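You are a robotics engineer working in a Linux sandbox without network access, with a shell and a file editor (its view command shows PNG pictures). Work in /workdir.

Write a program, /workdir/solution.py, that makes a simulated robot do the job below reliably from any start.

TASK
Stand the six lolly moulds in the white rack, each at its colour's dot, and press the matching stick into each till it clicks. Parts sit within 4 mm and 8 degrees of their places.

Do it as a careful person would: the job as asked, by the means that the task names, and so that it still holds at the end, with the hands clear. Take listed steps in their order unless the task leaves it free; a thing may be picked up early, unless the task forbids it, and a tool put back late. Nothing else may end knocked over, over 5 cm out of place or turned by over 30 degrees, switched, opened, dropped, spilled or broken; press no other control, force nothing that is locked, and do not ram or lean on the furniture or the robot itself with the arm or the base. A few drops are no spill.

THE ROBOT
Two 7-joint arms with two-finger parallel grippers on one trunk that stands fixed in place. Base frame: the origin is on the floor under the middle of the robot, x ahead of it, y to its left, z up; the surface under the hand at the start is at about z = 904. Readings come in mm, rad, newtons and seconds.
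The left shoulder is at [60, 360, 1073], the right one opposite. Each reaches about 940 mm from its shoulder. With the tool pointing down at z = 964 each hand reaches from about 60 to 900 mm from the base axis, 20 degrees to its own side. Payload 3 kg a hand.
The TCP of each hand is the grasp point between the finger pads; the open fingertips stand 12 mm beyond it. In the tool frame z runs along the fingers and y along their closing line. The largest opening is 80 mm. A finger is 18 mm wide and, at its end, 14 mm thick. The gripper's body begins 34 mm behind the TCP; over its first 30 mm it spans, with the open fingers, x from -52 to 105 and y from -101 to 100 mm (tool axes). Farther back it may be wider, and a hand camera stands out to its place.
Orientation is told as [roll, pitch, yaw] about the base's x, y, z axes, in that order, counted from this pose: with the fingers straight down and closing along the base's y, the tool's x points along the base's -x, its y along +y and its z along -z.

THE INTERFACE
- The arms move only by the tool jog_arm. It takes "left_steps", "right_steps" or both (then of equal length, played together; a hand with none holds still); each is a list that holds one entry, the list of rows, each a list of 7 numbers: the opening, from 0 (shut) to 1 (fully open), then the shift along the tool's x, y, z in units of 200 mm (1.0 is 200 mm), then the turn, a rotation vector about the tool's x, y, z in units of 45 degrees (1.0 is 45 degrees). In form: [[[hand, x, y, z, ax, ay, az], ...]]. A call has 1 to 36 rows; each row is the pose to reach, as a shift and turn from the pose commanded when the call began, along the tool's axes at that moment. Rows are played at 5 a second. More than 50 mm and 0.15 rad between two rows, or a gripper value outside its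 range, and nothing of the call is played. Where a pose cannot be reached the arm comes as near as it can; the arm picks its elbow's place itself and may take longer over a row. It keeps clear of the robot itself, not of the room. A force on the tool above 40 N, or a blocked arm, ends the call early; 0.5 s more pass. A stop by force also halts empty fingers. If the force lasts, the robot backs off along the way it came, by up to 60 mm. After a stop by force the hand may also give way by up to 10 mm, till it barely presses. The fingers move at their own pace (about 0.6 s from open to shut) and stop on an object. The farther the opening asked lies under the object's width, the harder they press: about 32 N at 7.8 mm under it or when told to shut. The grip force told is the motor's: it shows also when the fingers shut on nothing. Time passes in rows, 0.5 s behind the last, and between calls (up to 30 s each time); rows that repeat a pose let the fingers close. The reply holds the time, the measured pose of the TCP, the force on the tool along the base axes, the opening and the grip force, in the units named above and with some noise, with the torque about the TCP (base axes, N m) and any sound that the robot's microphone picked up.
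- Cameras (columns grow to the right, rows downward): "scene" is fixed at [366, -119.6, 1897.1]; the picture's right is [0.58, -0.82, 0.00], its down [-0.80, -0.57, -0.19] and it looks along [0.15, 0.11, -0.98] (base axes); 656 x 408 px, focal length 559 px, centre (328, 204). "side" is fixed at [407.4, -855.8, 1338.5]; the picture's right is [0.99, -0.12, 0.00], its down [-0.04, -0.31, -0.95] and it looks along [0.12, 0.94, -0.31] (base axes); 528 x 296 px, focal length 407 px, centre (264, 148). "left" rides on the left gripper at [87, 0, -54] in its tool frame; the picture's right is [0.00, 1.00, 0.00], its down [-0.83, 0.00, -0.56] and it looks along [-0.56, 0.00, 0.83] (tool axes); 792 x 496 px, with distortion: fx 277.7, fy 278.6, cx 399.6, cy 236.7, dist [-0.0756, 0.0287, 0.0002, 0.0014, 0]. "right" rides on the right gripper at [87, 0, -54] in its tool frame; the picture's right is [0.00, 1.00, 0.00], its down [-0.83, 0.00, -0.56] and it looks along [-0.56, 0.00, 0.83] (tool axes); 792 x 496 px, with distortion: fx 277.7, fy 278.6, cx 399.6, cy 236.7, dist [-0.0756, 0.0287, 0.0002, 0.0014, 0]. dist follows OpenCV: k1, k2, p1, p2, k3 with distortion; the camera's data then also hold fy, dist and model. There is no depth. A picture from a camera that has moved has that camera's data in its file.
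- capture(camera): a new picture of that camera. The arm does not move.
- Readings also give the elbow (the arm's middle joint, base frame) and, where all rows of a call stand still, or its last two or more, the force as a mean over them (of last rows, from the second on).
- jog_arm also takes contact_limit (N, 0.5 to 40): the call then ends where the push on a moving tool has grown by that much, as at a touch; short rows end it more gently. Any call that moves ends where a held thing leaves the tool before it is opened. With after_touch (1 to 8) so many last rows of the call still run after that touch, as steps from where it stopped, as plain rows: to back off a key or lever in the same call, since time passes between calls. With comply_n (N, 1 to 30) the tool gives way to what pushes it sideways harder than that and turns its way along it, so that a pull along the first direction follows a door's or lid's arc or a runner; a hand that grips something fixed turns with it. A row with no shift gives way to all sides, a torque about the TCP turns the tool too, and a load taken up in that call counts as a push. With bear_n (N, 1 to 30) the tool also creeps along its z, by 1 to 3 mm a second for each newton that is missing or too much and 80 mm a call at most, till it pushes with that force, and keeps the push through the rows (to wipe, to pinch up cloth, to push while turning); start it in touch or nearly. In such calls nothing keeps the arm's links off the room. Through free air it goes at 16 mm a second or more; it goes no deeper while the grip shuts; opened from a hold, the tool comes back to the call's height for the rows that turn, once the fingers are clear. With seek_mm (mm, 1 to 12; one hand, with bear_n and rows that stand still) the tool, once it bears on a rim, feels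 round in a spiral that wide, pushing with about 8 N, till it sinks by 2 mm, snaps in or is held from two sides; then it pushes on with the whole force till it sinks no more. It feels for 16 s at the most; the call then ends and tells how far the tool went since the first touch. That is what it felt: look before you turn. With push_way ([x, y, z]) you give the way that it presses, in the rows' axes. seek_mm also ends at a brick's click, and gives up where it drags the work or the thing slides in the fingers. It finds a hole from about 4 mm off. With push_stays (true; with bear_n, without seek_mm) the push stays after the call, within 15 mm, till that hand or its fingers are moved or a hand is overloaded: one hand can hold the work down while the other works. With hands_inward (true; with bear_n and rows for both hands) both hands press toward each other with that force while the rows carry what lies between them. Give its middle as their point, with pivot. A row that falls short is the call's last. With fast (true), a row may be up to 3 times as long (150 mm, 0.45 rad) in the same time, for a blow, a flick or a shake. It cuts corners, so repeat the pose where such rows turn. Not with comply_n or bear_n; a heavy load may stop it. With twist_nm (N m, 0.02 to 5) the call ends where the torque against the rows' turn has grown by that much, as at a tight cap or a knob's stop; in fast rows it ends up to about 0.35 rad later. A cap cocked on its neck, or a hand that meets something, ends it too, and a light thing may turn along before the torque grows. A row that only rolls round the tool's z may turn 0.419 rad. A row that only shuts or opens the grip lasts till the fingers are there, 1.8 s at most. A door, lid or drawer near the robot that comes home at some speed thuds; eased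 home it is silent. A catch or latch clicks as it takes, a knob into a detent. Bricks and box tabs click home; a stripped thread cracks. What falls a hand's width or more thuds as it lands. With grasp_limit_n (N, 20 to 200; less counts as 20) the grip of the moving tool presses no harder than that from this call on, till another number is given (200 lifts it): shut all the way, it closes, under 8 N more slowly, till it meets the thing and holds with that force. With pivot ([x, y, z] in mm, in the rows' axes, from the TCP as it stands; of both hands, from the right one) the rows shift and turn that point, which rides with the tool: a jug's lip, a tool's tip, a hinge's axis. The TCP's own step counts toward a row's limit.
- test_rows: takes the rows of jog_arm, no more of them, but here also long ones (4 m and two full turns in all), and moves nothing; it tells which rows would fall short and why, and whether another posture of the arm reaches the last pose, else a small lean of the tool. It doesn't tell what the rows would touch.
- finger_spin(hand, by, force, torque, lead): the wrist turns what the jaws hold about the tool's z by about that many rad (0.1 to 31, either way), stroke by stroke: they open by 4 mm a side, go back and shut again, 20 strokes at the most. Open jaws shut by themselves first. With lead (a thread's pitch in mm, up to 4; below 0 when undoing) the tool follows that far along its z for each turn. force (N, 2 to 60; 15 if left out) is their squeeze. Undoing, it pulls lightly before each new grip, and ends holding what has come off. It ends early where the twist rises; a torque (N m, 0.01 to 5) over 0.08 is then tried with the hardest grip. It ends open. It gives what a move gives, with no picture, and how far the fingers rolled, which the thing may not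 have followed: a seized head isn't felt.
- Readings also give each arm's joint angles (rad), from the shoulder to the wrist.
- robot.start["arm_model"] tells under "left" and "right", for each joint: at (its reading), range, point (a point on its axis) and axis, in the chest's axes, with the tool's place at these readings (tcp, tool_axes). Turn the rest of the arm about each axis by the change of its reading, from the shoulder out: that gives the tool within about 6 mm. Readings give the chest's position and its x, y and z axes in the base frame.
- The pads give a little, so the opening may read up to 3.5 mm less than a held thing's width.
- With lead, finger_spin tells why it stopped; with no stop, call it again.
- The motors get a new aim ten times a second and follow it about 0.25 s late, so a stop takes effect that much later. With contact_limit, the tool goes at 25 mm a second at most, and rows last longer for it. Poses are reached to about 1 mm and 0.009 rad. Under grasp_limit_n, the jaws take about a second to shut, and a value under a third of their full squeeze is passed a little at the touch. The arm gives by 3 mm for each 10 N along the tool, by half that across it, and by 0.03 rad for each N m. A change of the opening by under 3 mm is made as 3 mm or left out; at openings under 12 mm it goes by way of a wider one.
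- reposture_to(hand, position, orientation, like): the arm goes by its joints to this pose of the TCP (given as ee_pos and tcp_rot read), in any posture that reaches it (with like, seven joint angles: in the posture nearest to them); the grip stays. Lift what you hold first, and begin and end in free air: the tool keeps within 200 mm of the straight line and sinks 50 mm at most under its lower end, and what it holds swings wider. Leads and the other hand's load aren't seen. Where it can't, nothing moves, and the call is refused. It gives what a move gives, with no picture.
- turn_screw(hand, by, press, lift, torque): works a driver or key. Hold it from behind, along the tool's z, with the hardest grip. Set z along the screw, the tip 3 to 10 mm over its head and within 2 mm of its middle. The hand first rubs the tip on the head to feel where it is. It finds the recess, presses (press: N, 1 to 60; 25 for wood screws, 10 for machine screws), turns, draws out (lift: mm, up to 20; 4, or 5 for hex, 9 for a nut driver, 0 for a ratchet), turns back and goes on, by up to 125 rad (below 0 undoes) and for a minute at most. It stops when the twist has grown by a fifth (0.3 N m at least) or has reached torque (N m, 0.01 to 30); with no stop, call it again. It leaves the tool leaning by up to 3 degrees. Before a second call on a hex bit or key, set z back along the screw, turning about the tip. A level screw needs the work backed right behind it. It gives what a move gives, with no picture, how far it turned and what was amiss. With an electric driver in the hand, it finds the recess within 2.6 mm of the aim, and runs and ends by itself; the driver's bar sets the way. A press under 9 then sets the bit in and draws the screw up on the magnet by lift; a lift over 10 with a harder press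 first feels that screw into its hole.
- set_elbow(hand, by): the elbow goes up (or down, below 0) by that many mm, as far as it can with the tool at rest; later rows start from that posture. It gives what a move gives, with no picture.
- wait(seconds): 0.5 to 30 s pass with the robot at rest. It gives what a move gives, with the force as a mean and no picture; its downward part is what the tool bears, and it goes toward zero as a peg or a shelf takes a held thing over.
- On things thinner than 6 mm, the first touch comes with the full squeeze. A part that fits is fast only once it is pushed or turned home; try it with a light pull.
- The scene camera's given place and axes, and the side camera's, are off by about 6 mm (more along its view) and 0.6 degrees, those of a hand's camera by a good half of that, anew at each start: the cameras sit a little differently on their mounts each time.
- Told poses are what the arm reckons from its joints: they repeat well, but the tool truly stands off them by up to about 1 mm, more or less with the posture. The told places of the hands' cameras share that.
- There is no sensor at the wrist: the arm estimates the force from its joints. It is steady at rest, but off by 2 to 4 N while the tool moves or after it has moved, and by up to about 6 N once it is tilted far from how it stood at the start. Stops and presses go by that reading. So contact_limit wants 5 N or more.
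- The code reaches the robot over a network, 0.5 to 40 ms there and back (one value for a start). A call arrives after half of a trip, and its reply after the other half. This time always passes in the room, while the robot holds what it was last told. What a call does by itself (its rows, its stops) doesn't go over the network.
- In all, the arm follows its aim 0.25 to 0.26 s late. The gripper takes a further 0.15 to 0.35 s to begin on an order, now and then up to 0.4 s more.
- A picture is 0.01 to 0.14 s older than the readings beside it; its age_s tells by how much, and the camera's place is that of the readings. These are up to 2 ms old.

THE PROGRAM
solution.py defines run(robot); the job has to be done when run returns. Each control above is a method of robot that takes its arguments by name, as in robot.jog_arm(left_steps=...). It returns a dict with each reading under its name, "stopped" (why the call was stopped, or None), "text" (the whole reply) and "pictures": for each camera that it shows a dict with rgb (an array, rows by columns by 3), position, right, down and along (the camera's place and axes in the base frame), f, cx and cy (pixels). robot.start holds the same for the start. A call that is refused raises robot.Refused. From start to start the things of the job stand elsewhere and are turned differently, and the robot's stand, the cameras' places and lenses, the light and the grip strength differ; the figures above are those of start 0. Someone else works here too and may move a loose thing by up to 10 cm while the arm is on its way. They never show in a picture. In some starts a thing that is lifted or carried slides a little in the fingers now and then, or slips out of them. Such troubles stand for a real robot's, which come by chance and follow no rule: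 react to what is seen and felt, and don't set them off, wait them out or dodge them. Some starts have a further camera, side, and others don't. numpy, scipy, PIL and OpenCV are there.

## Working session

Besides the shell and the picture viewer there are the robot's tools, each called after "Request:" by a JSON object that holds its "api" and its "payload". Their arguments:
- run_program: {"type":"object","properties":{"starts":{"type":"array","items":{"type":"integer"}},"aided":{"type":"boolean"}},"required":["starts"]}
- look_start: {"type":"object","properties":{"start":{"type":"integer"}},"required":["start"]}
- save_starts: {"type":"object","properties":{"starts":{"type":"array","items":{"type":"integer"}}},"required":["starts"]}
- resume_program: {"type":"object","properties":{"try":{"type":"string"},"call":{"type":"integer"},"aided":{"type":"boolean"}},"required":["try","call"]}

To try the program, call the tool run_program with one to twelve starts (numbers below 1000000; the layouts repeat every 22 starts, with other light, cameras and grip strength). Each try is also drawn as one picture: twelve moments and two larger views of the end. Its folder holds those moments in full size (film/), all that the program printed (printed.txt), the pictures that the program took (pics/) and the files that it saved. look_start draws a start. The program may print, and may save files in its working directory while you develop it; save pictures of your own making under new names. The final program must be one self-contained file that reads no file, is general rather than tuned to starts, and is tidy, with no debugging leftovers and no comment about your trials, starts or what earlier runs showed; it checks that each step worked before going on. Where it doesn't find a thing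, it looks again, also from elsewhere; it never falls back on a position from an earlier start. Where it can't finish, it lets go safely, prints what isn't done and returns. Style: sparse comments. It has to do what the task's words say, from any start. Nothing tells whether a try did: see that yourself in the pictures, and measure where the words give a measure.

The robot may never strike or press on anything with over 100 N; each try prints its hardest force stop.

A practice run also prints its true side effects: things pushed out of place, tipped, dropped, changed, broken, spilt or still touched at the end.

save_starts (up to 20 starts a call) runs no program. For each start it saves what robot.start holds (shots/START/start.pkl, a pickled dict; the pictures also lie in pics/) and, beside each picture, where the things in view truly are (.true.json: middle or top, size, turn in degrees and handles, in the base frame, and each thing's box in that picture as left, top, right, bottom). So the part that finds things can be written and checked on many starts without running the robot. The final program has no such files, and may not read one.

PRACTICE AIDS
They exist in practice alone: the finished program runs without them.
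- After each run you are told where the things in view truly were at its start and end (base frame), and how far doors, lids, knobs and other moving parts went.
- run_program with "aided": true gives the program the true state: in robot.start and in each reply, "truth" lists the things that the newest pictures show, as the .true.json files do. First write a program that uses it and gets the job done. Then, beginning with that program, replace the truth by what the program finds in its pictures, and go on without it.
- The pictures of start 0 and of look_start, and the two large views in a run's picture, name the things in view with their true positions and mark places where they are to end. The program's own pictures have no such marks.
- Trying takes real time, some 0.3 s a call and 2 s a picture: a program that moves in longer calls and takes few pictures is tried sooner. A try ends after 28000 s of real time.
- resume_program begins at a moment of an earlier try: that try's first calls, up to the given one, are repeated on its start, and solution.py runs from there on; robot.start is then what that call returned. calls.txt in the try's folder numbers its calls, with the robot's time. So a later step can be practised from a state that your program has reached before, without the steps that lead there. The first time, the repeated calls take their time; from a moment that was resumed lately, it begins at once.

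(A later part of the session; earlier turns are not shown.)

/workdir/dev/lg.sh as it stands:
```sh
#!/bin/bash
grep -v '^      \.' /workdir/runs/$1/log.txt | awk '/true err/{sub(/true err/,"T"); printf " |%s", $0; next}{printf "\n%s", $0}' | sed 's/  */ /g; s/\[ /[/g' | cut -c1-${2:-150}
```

```bash
cd /workdir && bash dev/lg.sh 022_start27 160 | tail -120; grep -n '!!' runs/022_start27/log.txt | cut -c1-250 | head -20
```

```text
32 survey [703.6 -145.4 914.7] []
32 pressing? orange mould 10.8 10.9
32 pressing? red stick 13.6 14.7
69 take blue mould right cost 2.5 tilt 15 yaw -90 [0. 0. 30.] w 23.0 op 35
69 hover 0.75 87 [0.6 -0.6 -0.1 0.3 -0. -0.1] | T [0.3 -0.8 0.3] tilt 0/0
73 gap 22.0
75 hand 0.70 122 [-1. -0.1 -0.9 0.1 0.2 -0. ] | T [0.7 -0.4 0.2] tilt 1/0
84 put goal cost 0.2 tilt 15 yaw 90 [705.1 -226.5 961.7]
84 hand 0.70 121 [-0.1 -0.2 0. 0.2 -0. -0. ] | T [-0. -0.5 0.2] tilt 0/1
89 lowered -0.7 0 0 [1.0, -2.5, 1.5]
122 take red mould right cost 4.2 tilt 18 yaw 81 [-1.4 0. 29.6] w 23.0 op 44
122 hover 0.73 75 [0.5 -0.1 -0.1 -0.2 -0.1 -0.1] | T [0.2 -0.4 0.3] tilt 0/0
127 gap 26.4
129 hand 0.66 126 [-0.1 0.3 0.6 -0.5 0.3 0.8] | T [1. 0.1 0.4] tilt 16/16
132 put goal cost 0.2 tilt 9 yaw 91 [706.1 -10.7 961.7]
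132 hand 0.74 127 [-0.2 -0.1 0.1 0. -0. 0.1] | T [0.5 -0.2 -0.3] tilt 0/1
137 lowered -0.6 0 0 [2.4, 0.2, 1.5]
166 take green mould right cost 3.6 tilt 15 yaw -180 [0. 0. 30.] w 39.0 op 51
166 hover 0.76 102 [2. -0.3 -0.1 -0.1 -0.1 -0.4] | T [-0.1 -0.5 0.2] tilt 0/0
170 gap 38.3
172 hand 0.71 156 [-0.1 0. 0.7 -0.2 0.5 0.1] | T [-0.6 -0.6 -0.9] tilt 1/0
180 TROUBLE the right hand did not arrive: stopped in row 18 (right hand): the held thing left the tool; the commanded pose is now the measured one
189 put stop cost 3.1 tilt 14 yaw 130 [414.4 -66. 944.5]
231 survey [705.8 -145.4 914.7] []
231 pressing? orange mould 10.8 10.8
231 pressing? red stick 14.1 14.5
267 take purple mould right cost 6.3 tilt 30 yaw 177 [12.2 0. -28.3] w 23.0 op 36
267 hover 0.89 113 [0.5 -0.3 0.1 0. -0.1 0.5] | T [0.9 -0.2 0.6] tilt 88/88
270 gap 17.8
272 hand 0.84 136 [0.1 -0.2 -0. 0.1 -0.1 -0.3] | T [1. -0.2 0.2] tilt 88/88
288 put stop cost 4.6 tilt 30 yaw -50 [399.4 -26. 922.7]
288 hand 0.85 136 [0.1 -0.1 -0.1 0. -0. -0. ] | T [-0.4 -0.1 0.8] tilt 88/88
307 take purple mould right cost 1.4 tilt 43 yaw 130 [0. 0. 30.] w 23.0 op 35
307 hover 0.89 99 [0.4 0.5 -0.1 0. 0. 0.2] | T [0.8 -0.5 0.7] tilt 88/88
311 gap 22.2
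313 hand 0.85 139 [-0.2 -0.1 0.6 0. -0.2 -0.1] | T [0.8 -0.5 0.5] tilt 88/88
319 put goal cost 0.8 tilt 45 yaw 90 [705.8 -280.4 961.6]
319 hand 0.81 141 [-0.1 -0.1 0.1 -0.1 -0.1 -0. ] | T [0.5 0.2 0.3] tilt 0/0
324 lowered -0.3 0 0 [0.6, -0.3, -1.0]
346 take orange mould right cost 10.9 tilt 5 yaw 67 [1.7 0. -13.8] w 23.0 op 47
346 hover 0.88 103 [0.1 -0.4 -0.1 -0.1 -0.3 -0.3] | T [0.4 -0.4 0.3] tilt 88/88
351 gap 18.9
354 hand 0.61 191 [1.6 0.2 -2.9 0.5 -0.7 0.2] | T [0.7 -0.6 -0.7] tilt 90/90
365 put stop cost 5.5 tilt 5 yaw 10 [399.4 -26. 922.7]
365 hand 0.64 194 [0.4 -0.1 -1. -0.3 -0.4 -0. ] | T [0.9 -0.5 0.5] tilt 88/88
386 take orange mould left cost 4.2 tilt 43 yaw -170 [0. 0. 30.] w 23.0 op 35
386 hover 0.89 97 [0.1 0.5 0. -0. 0.1 -0.5] | T [-0.5 -0.5 0.7] tilt 88/88
391 gap 22.0
392 hand 0.83 136 [-0.7 0.1 -0.2 -0.2 -0.2 0.2] | T [-0.3 -0.5 0.8] tilt 87/88
403 put stop cost 3.6 tilt 45 yaw -110 [399.4 -26. 944.6]
403 hand 0.84 136 [-0.1 -0.1 0. 0.1 -0.1 -0.1] | T [-0.5 -0.7 0.5] tilt 0/0
422 take orange mould right cost 0.0 tilt 0 yaw 70 [0. 0. 30.] w 23.0 op 35
422 hover 0.82 111 [1.6 0.4 -0.1 -0.2 0.1 0.4] | T [0. -0.6 0.4] tilt 0/0
425 gap 22.0
427 hand 0.78 138 [-0.2 -0. 0.6 -0.1 0.2 -0. ] | T [0.6 -0.4 -0. ] tilt 0/1
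431 put goal cost 0.0 tilt 0 yaw 90 [703.8 -65.3 961.7]
431 hand 0.81 137 [-0.1 0.1 0.2 -0. 0.3 0. ] | T [0.9 -0.1 0.1] tilt 1/0
436 lowered -0.5 0 0 [0.5, -1.8, 1.0]
459 take green mould left cost 13.4 tilt 40 yaw -134 [0. -11.6 -29.9] w 39.0 op 65
459 hover 0.90 117 [0.7 0.1 0.1 0.1 -0. 0.2] | T [-0.2 -0.4 0.7] tilt 88/88
463 gap 33.4
464 hand 0.87 143 [5.2 -1.1 5.3 1.7 0.2 -0.7] | T [-0.5 0.2 0.6] tilt 87/87
471 TROUBLE the left hand did not arrive: stopped in row 5 (left hand): the held thing left the tool; the commanded pose is now the measured one
500 survey [705.7 -145.3 914.7] []
500 pressing? red stick 14.0 14.5
540 take green mould left cost 5.2 tilt 23 yaw -134 [0. -9.1 -11. ] w 39.0 op 51
540 hover 0.88 130 [-0.7 -0.2 -0.2 0. -0.1 0.5] | T [-0.7 -0.9 0.3] tilt 88/88
546 gap 35.2
549 hand 0.50 201 [-0.3 -0.2 -0.8 0.2 0. -0.4] | T [-0.9 -0.3 -0.2] tilt 88/88
557 TROUBLE the left hand did not arrive: stopped in row 9 (left hand): the held thing left the tool; the commanded pose is now the measured one
570 put stop cost 4.3 tilt 65 yaw 70 [414.4 -66. 944.5]
605 survey [705.8 -145.4 914.7] []
605 pressing? red stick 14.7 14.4
642 take green mould left cost 4.5 tilt 43 yaw 68 [0. -8.5 21. ] w 39.0 op 51
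642 hover 0.90 115 [0.4 -0.6 -0.1 -0.1 0. -0.1] | T [-0.3 -0.6 0.5] tilt 88/88
646 gap 37.6
648 hand 0.80 132 [-0.1 0.2 0.4 -0.3 -0.1 0.3] | T [-0.7 -0.1 0.5] tilt 88/88
657 TROUBLE the left hand did not arrive: stopped in row 18 (left hand): the held thing left the tool; the commanded pose is now the measured one
683 survey [705.8 -145.7 914.7] []
683 pressing? red stick 13.6 14.2
720 take green mould left cost 7.9 tilt 2 yaw -5 [0. -8.5 30. ] w 39.0 op 51
720 hover 0.92 142 [-0.4 -0.1 0.3 -0. -0.1 -0.3] | T [-0.4 -0. 0.7] tilt 88/88
724 gap 38.1
726 hand 0.82 146 [-0.3 0.2 0.3 -0.1 -0.1 0.3] | T [-0.3 -0.3 1. ] tilt 88/88
740 put stop cost 7.5 tilt 2 yaw 140 [429.8 -265.9 914.6]
740 hand 0.68 146 [-0.3 0. 0. 0. 0.2 0.1] | T [-0.1 -0.4 0.5] tilt 88/88
752 take green mould left cost 4.5 tilt 43 yaw 140 [0. -8.5 21. ] w 39.0 op 51
752 hover 0.90 114 [1.5 0.3 0.2 -0.1 -0.1 -0.7] | T [-0.6 -0.6 0.8] tilt 88/88
757 gap 37.6
758 hand 0.82 131 [0.3 0.2 -0.3 -0.2 0. 0.2] | T [-0.4 -0.9 1.3] tilt 88/88
770 put stop cost 3.6 tilt 45 yaw -80 [414.4 -66. 944.5]
770 hand 0.81 132 [0. -0.1 0. -0.1 -0.1 0. ] | T [-0.1 -0.3 0.6] tilt 1/1
787 take green mould right cost 0.0 tilt 0 yaw 10 [0. 0. 30.] w 23.0 op 35
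787 hover 0.82 111 [-0.1 -0.2 -0.2 -0. 0.3 0.5] | T [0.3 -0.2 0.3] tilt 0/0
791 gap 22.0
793 hand 0.73 138 [-0.1 -0.2 0.6 0. 0.1 -0.1] | T [0.8 -0.6 -0.1] tilt 0/0
797 put goal cost 0.0 tilt 0 yaw 90 [702. -169.1 961.7]
797 hand 0.76 138 [0.2 -0.2 0. 0.4 0.3 0. ] | T [-0.2 0. 0.1] tilt 0/1
802 lowered -0.5 0 0 [1.7, 0.8, 0.5]
805 TROUBLE there is no free way to the yellow mould
857 survey [705.9 -145.4 914.7] []
857 pressing? red stick 14.0 14.4
857 TROUBLE there is no free way to the yellow mould
922 survey [706. -145.4 914.7] []
922 pressing? red stick 13.9 14.3
922 TROUBLE there is no free way to the yellow mould
986 survey [705.8 -145.7 914.7] []
986 pressing? red stick 13.8 14.2
986 TROUBLE there is no free way to the yellow mould
```

```bash
cd /workdir && awk '$1>=166 && $1<=200 || ($1=="." && $2>=166 && $2<=200)' runs/022_start27/log.txt | cut -c1-230; echo; awk '($1=="." && $2>=459 && $2<=475)' runs/022_start27/log.txt | cut -c1-230;  echo; awk '($1=="." && $2>=540 && $2<=580)' runs/022_start27/log.txt | cut -c1-230; echo; awk '($1=="." && $2>=642 && $2<=660)' runs/022_start27/log.txt | cut -c1-230; grep -n 'force' runs/022_start27/log.txt | cut -c1-250 | head
```

```text
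      . 166.6 r n14 [ 813. -226. 1025.] e[ 0.  -0.4  1.2] F[ 2.1 -1.   0.4] g51.0  
166 take green mould right cost 3.6 tilt 15 yaw -180 [ 0.  0. 30.] w 39.0 op 51
166   hover 0.76 102 [ 2.  -0.3 -0.1 -0.1 -0.1 -0.4]
      . 169.2 r n7 [ 815. -227.  984.] e[-1.2  0.6 -0.4] F[ 1.  -0.9  1. ] g51.0  
      . 170.8 r n1 [ 815. -227.  984.] e[-1.1  0.5 -0.6] F[ 1.9 -0.9  0.5] g38.3  
170   gap 38.3
      . 172.6 r n6 [ 815. -227. 1031.] e[-1.   0.6 -0.6] F[ 2.2 -1.1 -0.5] g38.3  
172   hand 0.71 156 [-0.1  0.   0.7 -0.2  0.5  0.1]
      . 180.9 r n19 [ 415.  -66. 1010.] e[  6.5 -10.2  21.1] F[ 1.8 -1.1  0.5] g11.2 stopped in row 18 (right hand): the held thing left the tool; the commanded pose is now th thud
180 TROUBLE the right hand did not arrive: stopped in row 18 (right hand): the held thing left the tool; the commanded pose is now the measured one
      . 182.4 r n5 [ 421.  -76. 1066.] e[-0.5  0.  -0.1] F[ 2.4 -2.3 -3.5] g0.0  
      . 189.2 r n4 [ 415.  -66. 1010.] e[0.3 0.1 0.2] F[ 4.6 -1.5 -0.2] g0.0  
189   put stop cost 3.1 tilt 14 yaw 130 [414.4 -66.  944.5]
      . 193.8 r n15 [415. -66. 904.] e[-0.2 -0.2 14.1] F[ 2.1 -3.1  0.1] g0.0 stopped in row 14 (right hand): the force on the tool passed its limit at 40 N (the readin 
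      . 195.0 r n1 [414. -66. 918.] e[0.2 0.1 0.1] F[ 2.1 -1.4 -0.4] g51.0  
      . 196.3 r n4 [414. -66. 953.] e[0.  0.6 0.2] F[ 2.3 -0.4 -1.1] g51.0  

      . 459.1 l n21 [ 479. -104.  960.] e[-0.1 -0.  -2.4] F[-1.5 -0.5 -0.3] g64.9  
      . 461.5 l n7 [493. -93. 925.] e[0.  0.1 0.8] F[-1.3 -0.7 -0.5] g64.9  
      . 463.1 l n1 [493. -93. 925.] e[-0.4  0.1  0.3] F[-1.4 -0.6 -0.6] g33.4  
      . 464.7 l n5 [ 480. -104.  960.] e[ 0.2 -0.1  0.9] F[-1.6 -0.4  0. ] g33.4  
      . 471.0 l n8 [ 401. -101.  961.] e[ 10.5 -14.2  25. ] F[-0.7  0.3  0.7] g0.0 stopped in row 5 (left hand): the held thing left the tool; the commanded pose is now the  
      . 473.8 l n11 [ 720.   13. 1117.] e[-0.8 -0.7  1.1] F[-1.8 -1.1 -0.6] g80.1  

      . 540.6 l n20 [ 475.  -67. 1006.] e[ 0.9 -0.4  0.8] F[-0.4 -1.1  1.3] g51.0  
      . 545.1 l n13 [455. -89. 923.] e[ 0.4  0.  -0.8] F[-1.7 -0.4  2.9] g51.0  
      . 546.7 l n1 [455. -89. 923.] e[ 0.2  0.2 -1. ] F[-1.7 -0.2  2.6] g35.2  
      . 549.1 l n9 [ 474.  -67. 1006.] e[ 0.5 -0.2 -0.3] F[-2.2 -0.1  0.1] g35.2  
      . 557.1 l n21 [ 390.  -81. 1044.] e[ 38.4   7.9 -18.5] F[-1.  -1.9  1. ] g14.7 stopped in row 9 (left hand): the held thing left the tool; the commanded pose is now the  
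      . 558.6 l n5 [ 428.  -74. 1060.] e[-0.2  0.1 -0.7] F[-0.6 -1.6 -0.3] g0.0  
      . 570.9 l n34 [417. -58. 969.] e[ 0.   0.1 -0.1] F[-1.4 -0.9  2.5] g0.0  
      . 573.2 l n10 [417. -58. 904.] e[ 0.2 -0.5 33.6] F[-0.8 -1.2  2.5] g0.0 stopped in row 7 (left hand): the force on the tool changed by as much as was asked; the c 
      . 574.6 l n1 [417. -59. 938.] e[-0.6  0.7  0.3] F[-1.  -0.2  1.5] g50.8  
      . 575.9 l n4 [417. -59. 973.] e[-0.8  1.   0. ] F[-1.4  0.3  1.1] g50.8  

      . 642.3 l n14 [425. -25. 959.] e[-0.3 -0.2 -0.6] F[-1.4 -0.3  0.9] g50.8  
      . 644.8 l n7 [418. -43. 924.] e[ 1.1 -0.   0.5] F[-0.3 -0.9  1.2] g50.8  
      . 646.5 l n1 [418. -43. 924.] e[ 1.1 -0.1  0.6] F[-0.2 -0.7  1.4] g37.6  
      . 648.2 l n6 [425. -25. 959.] e[0.9 0.7 0.2] F[-0.9 -1.7  0.3] g37.6  
      . 657.6 l n31 [ 413.  -57. 1001.] e[-21.4   8.6   7.9] F[-1.8 -0.5  0.6] g0.0 stopped in row 18 (left hand): the held thing left the tool; the commanded pose is now the 
35:      . 89.1 r n12 [ 704. -228.  979.] e[-0.4  1.  11.3] F[ 1.  -2.5  1.5] g22.0 stopped in row 12 (right hand): the force on the tool changed by as much as was asked; the 
53:      . 137.1 r n12 [706. -13. 980.] e[-0.3  0.5 11.4] F[2.4 0.2 1.5] g22.0 stopped in row 12 (right hand): the force on the tool changed by as much as was asked; the 
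72:      . 193.8 r n15 [415. -66. 904.] e[-0.2 -0.2 14.1] F[ 2.1 -3.1  0.1] g0.0 stopped in row 14 (right hand): the force on the tool passed its limit at 40 N (the readin 
107:      . 291.6 r n6 [418. -48. 930.] e[-1.   0.6  3.5] F[ 1.3 -1.1  0.3] g17.8 stopped in row 6 (right hand): the force on the tool changed by as much as was asked; the  
128:      . 324.9 r n15 [ 706. -281.  980.] e[-0.6  0.8 11.7] F[ 0.6 -0.3 -1. ] g22.2 stopped in row 15 (right hand): the force on the tool changed by as much as was asked; the 
146:      . 368.0 r n6 [415. -23. 916.] e[0.5 0.6 3.2] F[ 0.7 -0.1  0.9] g18.7 stopped in row 6 (right hand): the force on the tool changed by as much as was asked; the  
166:      . 406.5 l n6 [399. -26. 970.] e[1.6 0.8 4.4] F[-0.8 -1.3  1.4] g22.0 stopped in row 6 (left hand): the force on the tool changed by as much as was asked; the c 
186:      . 436.2 r n15 [707. -65. 980.] e[ 0.   1.1 11.5] F[ 0.5 -1.8  1. ] g22.0 stopped in row 15 (right hand): the force on the tool changed by as much as was asked; the 
236:      . 573.2 l n10 [417. -58. 904.] e[ 0.2 -0.5 33.6] F[-0.8 -1.2  2.5] g0.0 stopped in row 7 (left hand): the force on the tool changed by as much as was asked; the c 
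298:      . 743.2 l n6 [ 408. -247.  921.] e[1.1 0.3 4.4] F[-2.8 -0.8  0.9] g38.1 stopped in row 6 (left hand): the force on the tool changed by as much as was asked; the c 
```

```bash
cd /workdir && cat > dev/slips.py <<'E'
import glob, re, collections, sys
tot = collections.Counter(); sl = collections.Counter()
for f in sorted(glob.glob('runs/*/log.txt')):
    cur = None; out=[]
    for l in open(f):
        m = re.match(r'(\d+) take (\w+) (\w+) (\w+) cost (\S+) tilt (\d+) yaw (\S+) \[(.*)\] w (\S+)', l)
        if m:
            cur = m; gap=None
        m2 = re.match(r'(\d+)\s+gap (\S+)', l)
        if m2 and cur:
            gap = float(m2[2]); key = (cur[3], round(float(cur[9])))
            tot[key] += 1
        if 'left the tool' in l and l.startswith('      .') and cur:
            key = (cur[3], round(float(cur[9]))); sl[key] += 1
            out.append('%s %s %s w%s gap %s hold %s' % (cur[1], cur[2], cur[3], cur[9], gap, ' '.join(cur[8].split())))
    if out: print(f.split('/')[1], '|'.join(out))
for k in sorted(tot): print(k, sl[k], tot[k])
E
python3 dev/slips.py; cat src/b_shapes.py
```

```text
011_start2 180 yellow mould w23.0 gap 22.1 hold 0. 0. 30.
012_start13 230 yellow mould w23.0 gap 20.7 hold 12. 0. 5.
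012_start2 59 red stick w3.9 gap 3.9 hold 12. -21.5 5.3|338 purple stick w12.0 gap 11.7 hold 0. 0. 28.
013_start28 351 green stick w3.9 gap 3.9 hold 0. -21.5 5.3
013_start29 582 red stick w18.0 gap 17.1 hold 0. 7. 22.
014_start28 101 orange mould w23.0 gap 22.0 hold 0. 0. 30.
014_start31 210 orange mould w39.0 gap 37.8 hold 0. -8.5 21.|608 red stick w3.9 gap 3.8 hold 0.7 -21.6 5.3|674 red stick w18.0 gap 17.8 hold 0. -9.5 34.5
022_start23 203 orange mould w39.0 gap 36.0 hold 0. -10.9 2.1|299 orange mould w39.0 gap 37.5 hold 0. 8.5 21.
022_start27 166 green mould w39.0 gap 38.3 hold 0. 0. 30.|459 green mould w39.0 gap 33.4 hold 0. -11.6 -29.9|540 green mould w39.0 gap 35.2 hold 0. -9.1 -11.|642 green mould w39.0 gap 37.6 hold 0. -8.5 21.
022_start28 204 green mould w23.0 gap 22.0 hold 0. 0. 30.|517 green stick w3.9 gap 3.9 hold -6.9 -20.7 5.3
022_start41 491 yellow stick w18.0 gap 18.1 hold 0. 7. 27.
('mould', 23) 4 189
('mould', 39) 7 65
('stick', 3) 0 2
('stick', 4) 4 53
('stick', 11) 0 2
('stick', 12) 1 99
('stick', 18) 3 62
# ---------------------------------------------------------------- shapes

class Solids:
    """Boxes with rounded edges; their poses may have leading axes for many cases at once."""

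    def __init__(self, T, half, radius):
        self.T, self.half, self.radius = T, half, radius

    def __add__(self, other):
        cases = np.broadcast_shapes(self.T.shape[:-3], other.T.shape[:-3])
        return Solids(np.concatenate([np.broadcast_to(s.T, cases + s.T.shape[-3:]) for s in (self, other)], -3),
                      np.vstack([self.half, other.half]), np.r_[self.radius, other.radius])

    def at(self, T):
        return Solids(T[..., None, :, :] @ self.T, self.half, self.radius)

    def grown(self, margin):
        return Solids(self.T, self.half, self.radius + margin)

    def bounds(self):
        reach = (np.abs(self.T[..., :3, :3]) * self.half[:, None]).sum(-1) + self.radius[:, None]
        return self.T[..., :3, 3] - reach, self.T[..., :3, 3] + reach

    def clearance(self, fixed, limit):
        """For each case a lower bound of the gap to the fixed solids, up to `limit`."""
        cases = self.T.shape[:-3]
        T = self.T.reshape((-1,) + self.T.shape[-3:])
        low, high = (b.reshape(-1, len(self.half), 3) for b in self.bounds())
        result = np.full(len(T), float(limit))
        for k, (start, end) in enumerate(zip(*fixed.bounds())):
            near = True
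            for axis in (2, 0, 1):
                near = near & (low[..., axis] < end[axis] + limit) & (high[..., axis] > start[axis] - limit)
            case, box = np.nonzero(near)
            if len(case):
                gaps = box_gaps(inv(fixed.T[k]) @ T[case, box], fixed.half[k], self.half[box])
                np.minimum.at(result, case, gaps - fixed.radius[k] - self.radius[box])
        return result.reshape(cases)

    def hide(self, eye, points):
        """Which points lie behind one of the solids, seen from the eye."""
        T, size = inv(self.T), self.half + 0.7 * self.radius[:, None]
        start, hidden = apply(T, eye).T, [np.zeros(0, bool)]
        for first in range(0, len(points), 1000):
            way = (points[first:first + 1000] - eye) @ T[:, :3, :3].transpose(1, 2, 0) + 1e-9
            middle, spread = -start[:, None] / way, size.T[:, None] / np.abs(way)
            enter, leave = (middle - spread).max(0), (middle + spread).min(0)
            hidden.append(((enter < leave) & (enter < 1) & (leave > 0)).any(1))
        return np.concatenate(hidden)

    def distance(self, points):
        out = np.abs(apply(inv(self.T), points)) - self.half[:, None]
        return (norm(np.maximum(out, 0)) + np.minimum(out.max(-1), 0) - self.radius[:, None]).min(0)


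def boxes(*rows):
    """Solids from rows of x0, x1, y0, y1, z0, z1 and, if rounded, the radius."""
    rows = np.array([(*row, 0)[:7] for row in rows], float).reshape(-1, 7)
    low, high, radius = rows[:, 0:6:2], rows[:, 1:6:2], rows[:, 6]
    return Solids(pose((low + high) / 2), np.maximum((high - low) / 2 - radius[:, None], 0), radius)


def box_gaps(T, a, b):
    """Separation of boxes b, at the poses T, from the box a at the origin."""
    R, t = T[:, :3, :3], T[:, :3, 3]
    A = np.abs(R)
    faces = np.stack([np.abs(t) - a - (A * b[:, None]).sum(2),
                      np.abs((t[:, :, None] * R).sum(1)) - b - a @ A])
    gap = np.where(faces.max(-1) > 0, norm(np.maximum(faces, 0)), faces.max(-1)).max(0)
    i, j = [1, 2, 0], [2, 0, 1]
    edges = (np.abs(t[:, j, None] * R[:, i] - t[:, i, None] * R[:, j])
             - a[i, None] * A[:, j] - a[j, None] * A[:, i]
             - b[:, None, i] * A[:, :, j] - b[:, None, j] * A[:, :, i])
    edges = np.where(A < 0.999, edges / np.sqrt(np.maximum(1 - A * A, 1e-6)), -np.inf)
    return np.maximum(gap, edges.max((1, 2)))


def prism(z0, z1, lower, upper, radius):
    """Corners of an upright piece whose ends are rounded rectangles of these sizes."""
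    angles = np.radians(np.arange(4)[:, None] * 90 + np.linspace(0.01, 89.99, 4)).ravel()
    ring = np.c_[np.cos(angles), np.sin(angles)]
    return np.vstack([np.c_[np.sign(ring) * (np.array(size) / 2 - radius) + ring * radius, np.full(16, z)]
                      for z, size in ((z0, lower), (z1, upper))])


def yawed(x, y, degrees):
    return pose((x, y, 0), about(EZ, degrees))


# The rack's frame: origin under its middle, y along the row of slots, x away from the dots.
PITCH, RACK_TOP, DOT_X, SEAT = 54.0, 52.0, -23.0, 7.0
SLOT_Y = (np.arange(6) - 2.5) * PITCH
RACK = boxes((-36, 36, -168, 168, 0, 12), (-34, 22, -168, 168, 0, RACK_TOP))
PLATE = [prism(RACK_TOP - 3, RACK_TOP, (56, 57), (56, 57), 0) + (-6, y, 0) for y in np.linspace(-139.5, 139.5, 6)]
DOTS = [prism(RACK_TOP, RACK_TOP + 0.1, (15, 15), (15, 15), 7.5) + (DOT_X, y, 0) for y in SLOT_Y]

# The kitchen's frame: origin on the counter under the middle of the board, axes as the rack's.
COUNTER_HEIGHT, BOARD_THICKNESS = 904.0, 10.0
RACK_ON_BOARD = pose((4, 0, BOARD_THICKNESS))
SURFACES = (boxes((-600, 400, -1200, 1200, -60, 0), (-140, 140, -185, 185, 0, BOARD_THICKNESS),
                  (-130, -102, -160, 160, 0, 14))
            + boxes((-110, 110, -85, 85, 0, 18)).at(yawed(-40, -335, -6)))
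HOLDERS = boxes((-133, -99, -168, 168, 10, 64), (95, 131, -168, 168, 10, 30))
NEIGHBOURS = boxes(
    (-92, 177, 241, 409, -60, 206, 52),                                         # toaster
    (-120, -88, 303, 349, 141, 167, 5), (-103, -88, 282, 309, 23, 50, 4),       # its lever and knob
    (-75, 115, 460, 685, -40, 220, 40),                                         # kettle
    (85, 205, -460, -338, -50, 160, 42), (137, 153, -345, -288, 28, 137, 7),    # jug and handle
    (-150, -40, -560, -450, -30, 100, 30),                                      # mug
    (231, 293, -27, 35, 0, 80, 25),                                             # timer
    (186, 328, -234, -92, -10, 134, 70),                                        # teapot
    (210, 246, -110, -32, 40, 146, 14), (255, 300, -290, -220, 25, 128, 12),    # its spout and handle
    (244, 330, -410, -290, 0, 210),                                             # packet
    (305, 400, -1200, 1200, 0, 900),                                            # wall
    (21, 400, -22, 1200, 522, 1200),                                            # cupboard
    (159, 400, -1200, -71, 500, 530), (235, 400, -400, -100, 330, 500))         # shelf

# In the tool's frame; a finger's y counts from its pad.
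FINGER = boxes((-9, 9, 0, 15, -8, 12), (-10, 10, 0, 21, -19, -6), (-10.5, 10.5, 0, 27, -34, -17))
PAD = prism(-5.4, 8.6, (18, 8), (18, 8), 0) + (0.8, 4.8, 0)
PAD_POINTS = grid(np.linspace(-8, 8, 9), [0], np.linspace(-5, 11, 11)).reshape(-1, 3)
HAND = boxes((-21, 21, -102, 102, -108, -33, 6))
PALM = HAND + boxes((-52, -20, -17, 17, -80, -43, 2), (72, 108, -14, 14, -81, -46, 3), (20, 86, -6, 6, -100, -66),
                    (-45, 45, -45, 45, -215, -105, 28), (-30, 30, -92, 92, -162, -113, 18),
                    (-12, 12, -108, 108, -132, -100, 10))


def fingers(gap):
    side = np.multiply.outer(np.asarray(gap, float) / 2, EY)
    return FINGER.at(pose(side)) + FINGER.at(pose(-side, about(EZ, 180)))


def gripper(gap):
    return fingers(gap) + PALM


SPARE = 12.0
Holds = collections.namedtuple('Holds', 'poses widths costs shares')


def twins(poses):
    """Tool poses in a part's frame, and the same for the part turned by half a turn."""
    return np.stack([poses, HALF_TURN @ poses])


class Shape:
    """A kind of part. Its z runs from the closed end or the blade to the mouth or the handle; x is the wide way."""

    def __init__(self, name, height, pieces, solids, rests, slabs):
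        self.name, self.height, self.pieces, self.solids = name, height, pieces, solids
        self.corners = np.vstack(pieces)
        self.rests = np.array([about(axis, -tilt) for axis, tilt in rests])
        points = np.random.default_rng(0).uniform((-34, -26, -58), (34, 26, 58), (6000, 3))
        distance = solids.distance(points)
        self.core, self.shell = points[distance < 0][:70], points[(distance > 5) & (distance < 10)][:90]
        self.holds = Holds(*map(np.concatenate, zip(*(self.holds_on(*slab) for slab in slabs))))

    def holds_on(self, slab, closing, points, margin, cost):
        """The holds at these points that pinch the slab and keep `margin` off the rest of the part."""
        ways = about(closing, np.arange(0, 360, 15)) @ np.roll(closing, 1)
        poses = pose(grid(*points).reshape(-1, 1, 3), frame(ways, np.cross(closing, ways))).reshape(-1, 4, 4)
        covered = (slab.distance(apply(poses, PAD_POINTS).reshape(-1, 3)) < 0).reshape(len(poses), -1).mean(1)
        width = 2 * abs(slab.half[0] @ closing)
        free = gripper(width + 2 * margin).at(poses).clearance(self.solids, 9) > margin - 0.2
        good = np.flatnonzero(free & (covered > 0.15))
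        poses, widths = poses[good], np.full(len(good), width)
        return poses, widths, cost + 2 * (1 - covered[good]) ** 2, self.overlap(poses, np.eye(3)[None], widths)

    def overlap(self, holds, skews, widths):
        """The share of the worse placed pad that meets the part as the fingers close."""
        pads, ways, shares = PAD_POINTS @ skews.transpose(0, 2, 1), skews[:, None, :, 1], []
        for side in (0.35, -0.35):
            points = apply(holds, pads + ways * ((side * widths[:, None] - pads[..., 1]) / ways[..., 1])[..., None])
            shares.append((self.solids.distance(points.reshape(-1, 3)) < 0).reshape(-1, len(PAD_POINTS)).mean(1))
        return np.minimum(*shares)

    def ups(self, T):
        """The directions that would be straight up if the part at T were at rest on something level."""
        return np.vstack([self.rests[:, 2], self.rests[:, 2] * (-1, -1, 1)]) @ T[:3, :3].T

    def lying(self, rests, step):
        return (about(EZ, np.arange(0, 360, step))[:, None] @ self.rests[rests]).reshape(-1, 3, 3)


MOUTH = prism(39.6, 39.7, (35.1, 19.1), (35.1, 19.1), 1.5)
TUBE, TUBE_LEVELS = boxes((-19.5, 19.5, -11.5, 11.5, -40, 40)), (30, 21, 5, -12, -28)
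MOULD = Shape(
    'mould', SEAT + 40,
    [np.vstack([prism(-39.8, -38.6, (30.4, 14.6), (32.9, 17.1), 3), prism(-38.6, 39.7, (32.9, 17.1), (38.7, 22.7), 3)])],
    boxes((-17.5, 17.5, -9.5, 9.5, -40, -13, 2), (-18.5, 18.5, -10.5, 10.5, -17, 17, 2),
          (-19.5, 19.5, -11.5, 11.5, 13, 40, 2)),
    rests=((EX, 88), (EX, 0), (EY, 88), (EX, 180)),
    slabs=((TUBE, EY, ([0], [0], TUBE_LEVELS), 3, 0), (TUBE, EY, ([-12, 12], [0], TUBE_LEVELS), 3, 0.5),
           (TUBE, EX, ([0], [-8.5, 0, 8.5], TUBE_LEVELS), 3, 0.3)))

HANDLE, CAP = boxes((-9, 9, -6, 6, 7, 45)), boxes((-22, 22, -14, 14, 3.4, 7.3))
BLADE, PLUG = boxes((-5.3, 5.3, -1.5, 1.5, -47, -3)), boxes((-15.2, 15.2, -7.8, 7.8, -3.8, 4, 1))
HANDLE_END = [(40 + 7 * np.sin(a), 4 + 14 * np.cos(a)) for a in np.radians([0, 30, 60, 90])]
CAP_BORDER = ([-12, 0, 12], [20.5, 21.5], [5.35]), ([28], [-6, 0, 6], [5.35]), ([-24.5, 24.5], [14, 18], [5.35])
STICK = Shape(
    'stick', SEAT + 77,
    [prism(-46.8, -3, (10.6, 3), (10.6, 3), 1), prism(-3.8, 4, (30.4, 15.6), (30.4, 15.6), 2),
     prism(3.5, 7.3, (43.8, 27.8), (43.8, 27.8), 5),
     np.vstack([prism(6, z, (18, 12), (width, 12), 2) for z, width in HANDLE_END])],
    BLADE + PLUG + CAP + boxes((-9, 9, -6, 6, 4, 47, 3)),
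    rests=((EX, 102), (EX, 0), (EY, 111)),
    slabs=((HANDLE, EY, ([0], [0], [23, 28, 36]), 3, 0), (HANDLE, EY, ([-5, 5], [0], [23, 28]), 3, 0.3),
           (HANDLE, EX, ([0], [-7, -4, 0, 4, 7], [22, 27, 34]), 3, 0.3),
           (BLADE, EX, ([0], [-3, 3], [-22, -36]), 3, 1), (BLADE, EY, ([0], [0], [-22, -38]), 3, 0.8),
           *((CAP, closing, points, 0.5, 1.5) for closing in (EZ, -EZ) for points in CAP_BORDER)))
```

```bash
cd /workdir && cat dev/t_way.py dev/t_drag.py; ls runs/022_start27 runs/022_start27/pics | head -30; ls shots | head -50
```

```text
from k import *
import fake
np.set_printoptions(precision=1,suppress=True,linewidth=200)
def job_at(run,t,kind,layout):
    r=[r for r in records(run) if r['kind']==kind and int(r['time'])==t][0]
    j=Job(fake.Fake(layout)); j.scene=scene(r); j.body.state={**j.body.state,**r['state']}; j.body.aims={h:j.body.tool(h) for h in HANDS}
    return j,r
if __name__=='__main__':
    j,r=job_at('014_start34',416,'hand',12); part=j.scene.parts[r['part']]; hand='right'
    load=Load(part,hand,inv(r['T'])@j.body.tool(hand),r['load'][2]); world=j.world(hand)
    print('start room',carried(load,4).at(j.body.tool(hand)).clearance(world,30), j.body.arms[hand].solids(j.body.joints(hand)).clearance(world,30))
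    for put in j.planner().puts(*load,True)[:14]:
        h=clear_height(put.tool,0,carried(load,4),world); P=raised(put.tool,np.array([h,14,0]))
        way=j.body.route(hand,j.body.joints(hand),P[0],carried(load,4),world)
        print('%.1f'%put.cost,put.final,desc(put.tool),put.tool[:3,3],h,carried(load,4).at(P[0]).clearance(world,30),way is not None, way is not None and j.body.arms[hand].track(way[1],P[None])[1])
from t_way import *
import t_plan,time
j,r=job_at('014_start28',140,'survey',6); b=Body(fake.Fake(5)); sc=t_plan.scene(5)
for P,part in ((j.planner(),j.scene.parts[1]),(Planner(sc,b.arms,b.random),sc.parts[2])):
    t0=time.time(); D=P.drags(part); print(time.time()-t0)
    for d in D[:6]: print('%.1f'%d.cost,d.hand,desc(d.tool),apply(inv(part.T),d.tool[:3,3]),d.shift)
runs/022_start27:
calls.txt
film
film.png
kept.pkl
log.txt
pics
printed.txt
solution.py

runs/022_start27/pics:
000_left.json
000_left.png
000_right.json
000_right.png
000_scene.json
000_scene.png
000_side.json
000_side.png
005_left.json
005_left.png
007_left.json
007_left.png
011_left.json
011_left.png
014_left.json
014_left.png
016_scene.json
016_scene.png
018_right.json
0
1
10
11
12
13
14
15
16
17
18
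19
2
20
21
22
23
24
25
3
4
5
6
7
8
9
```

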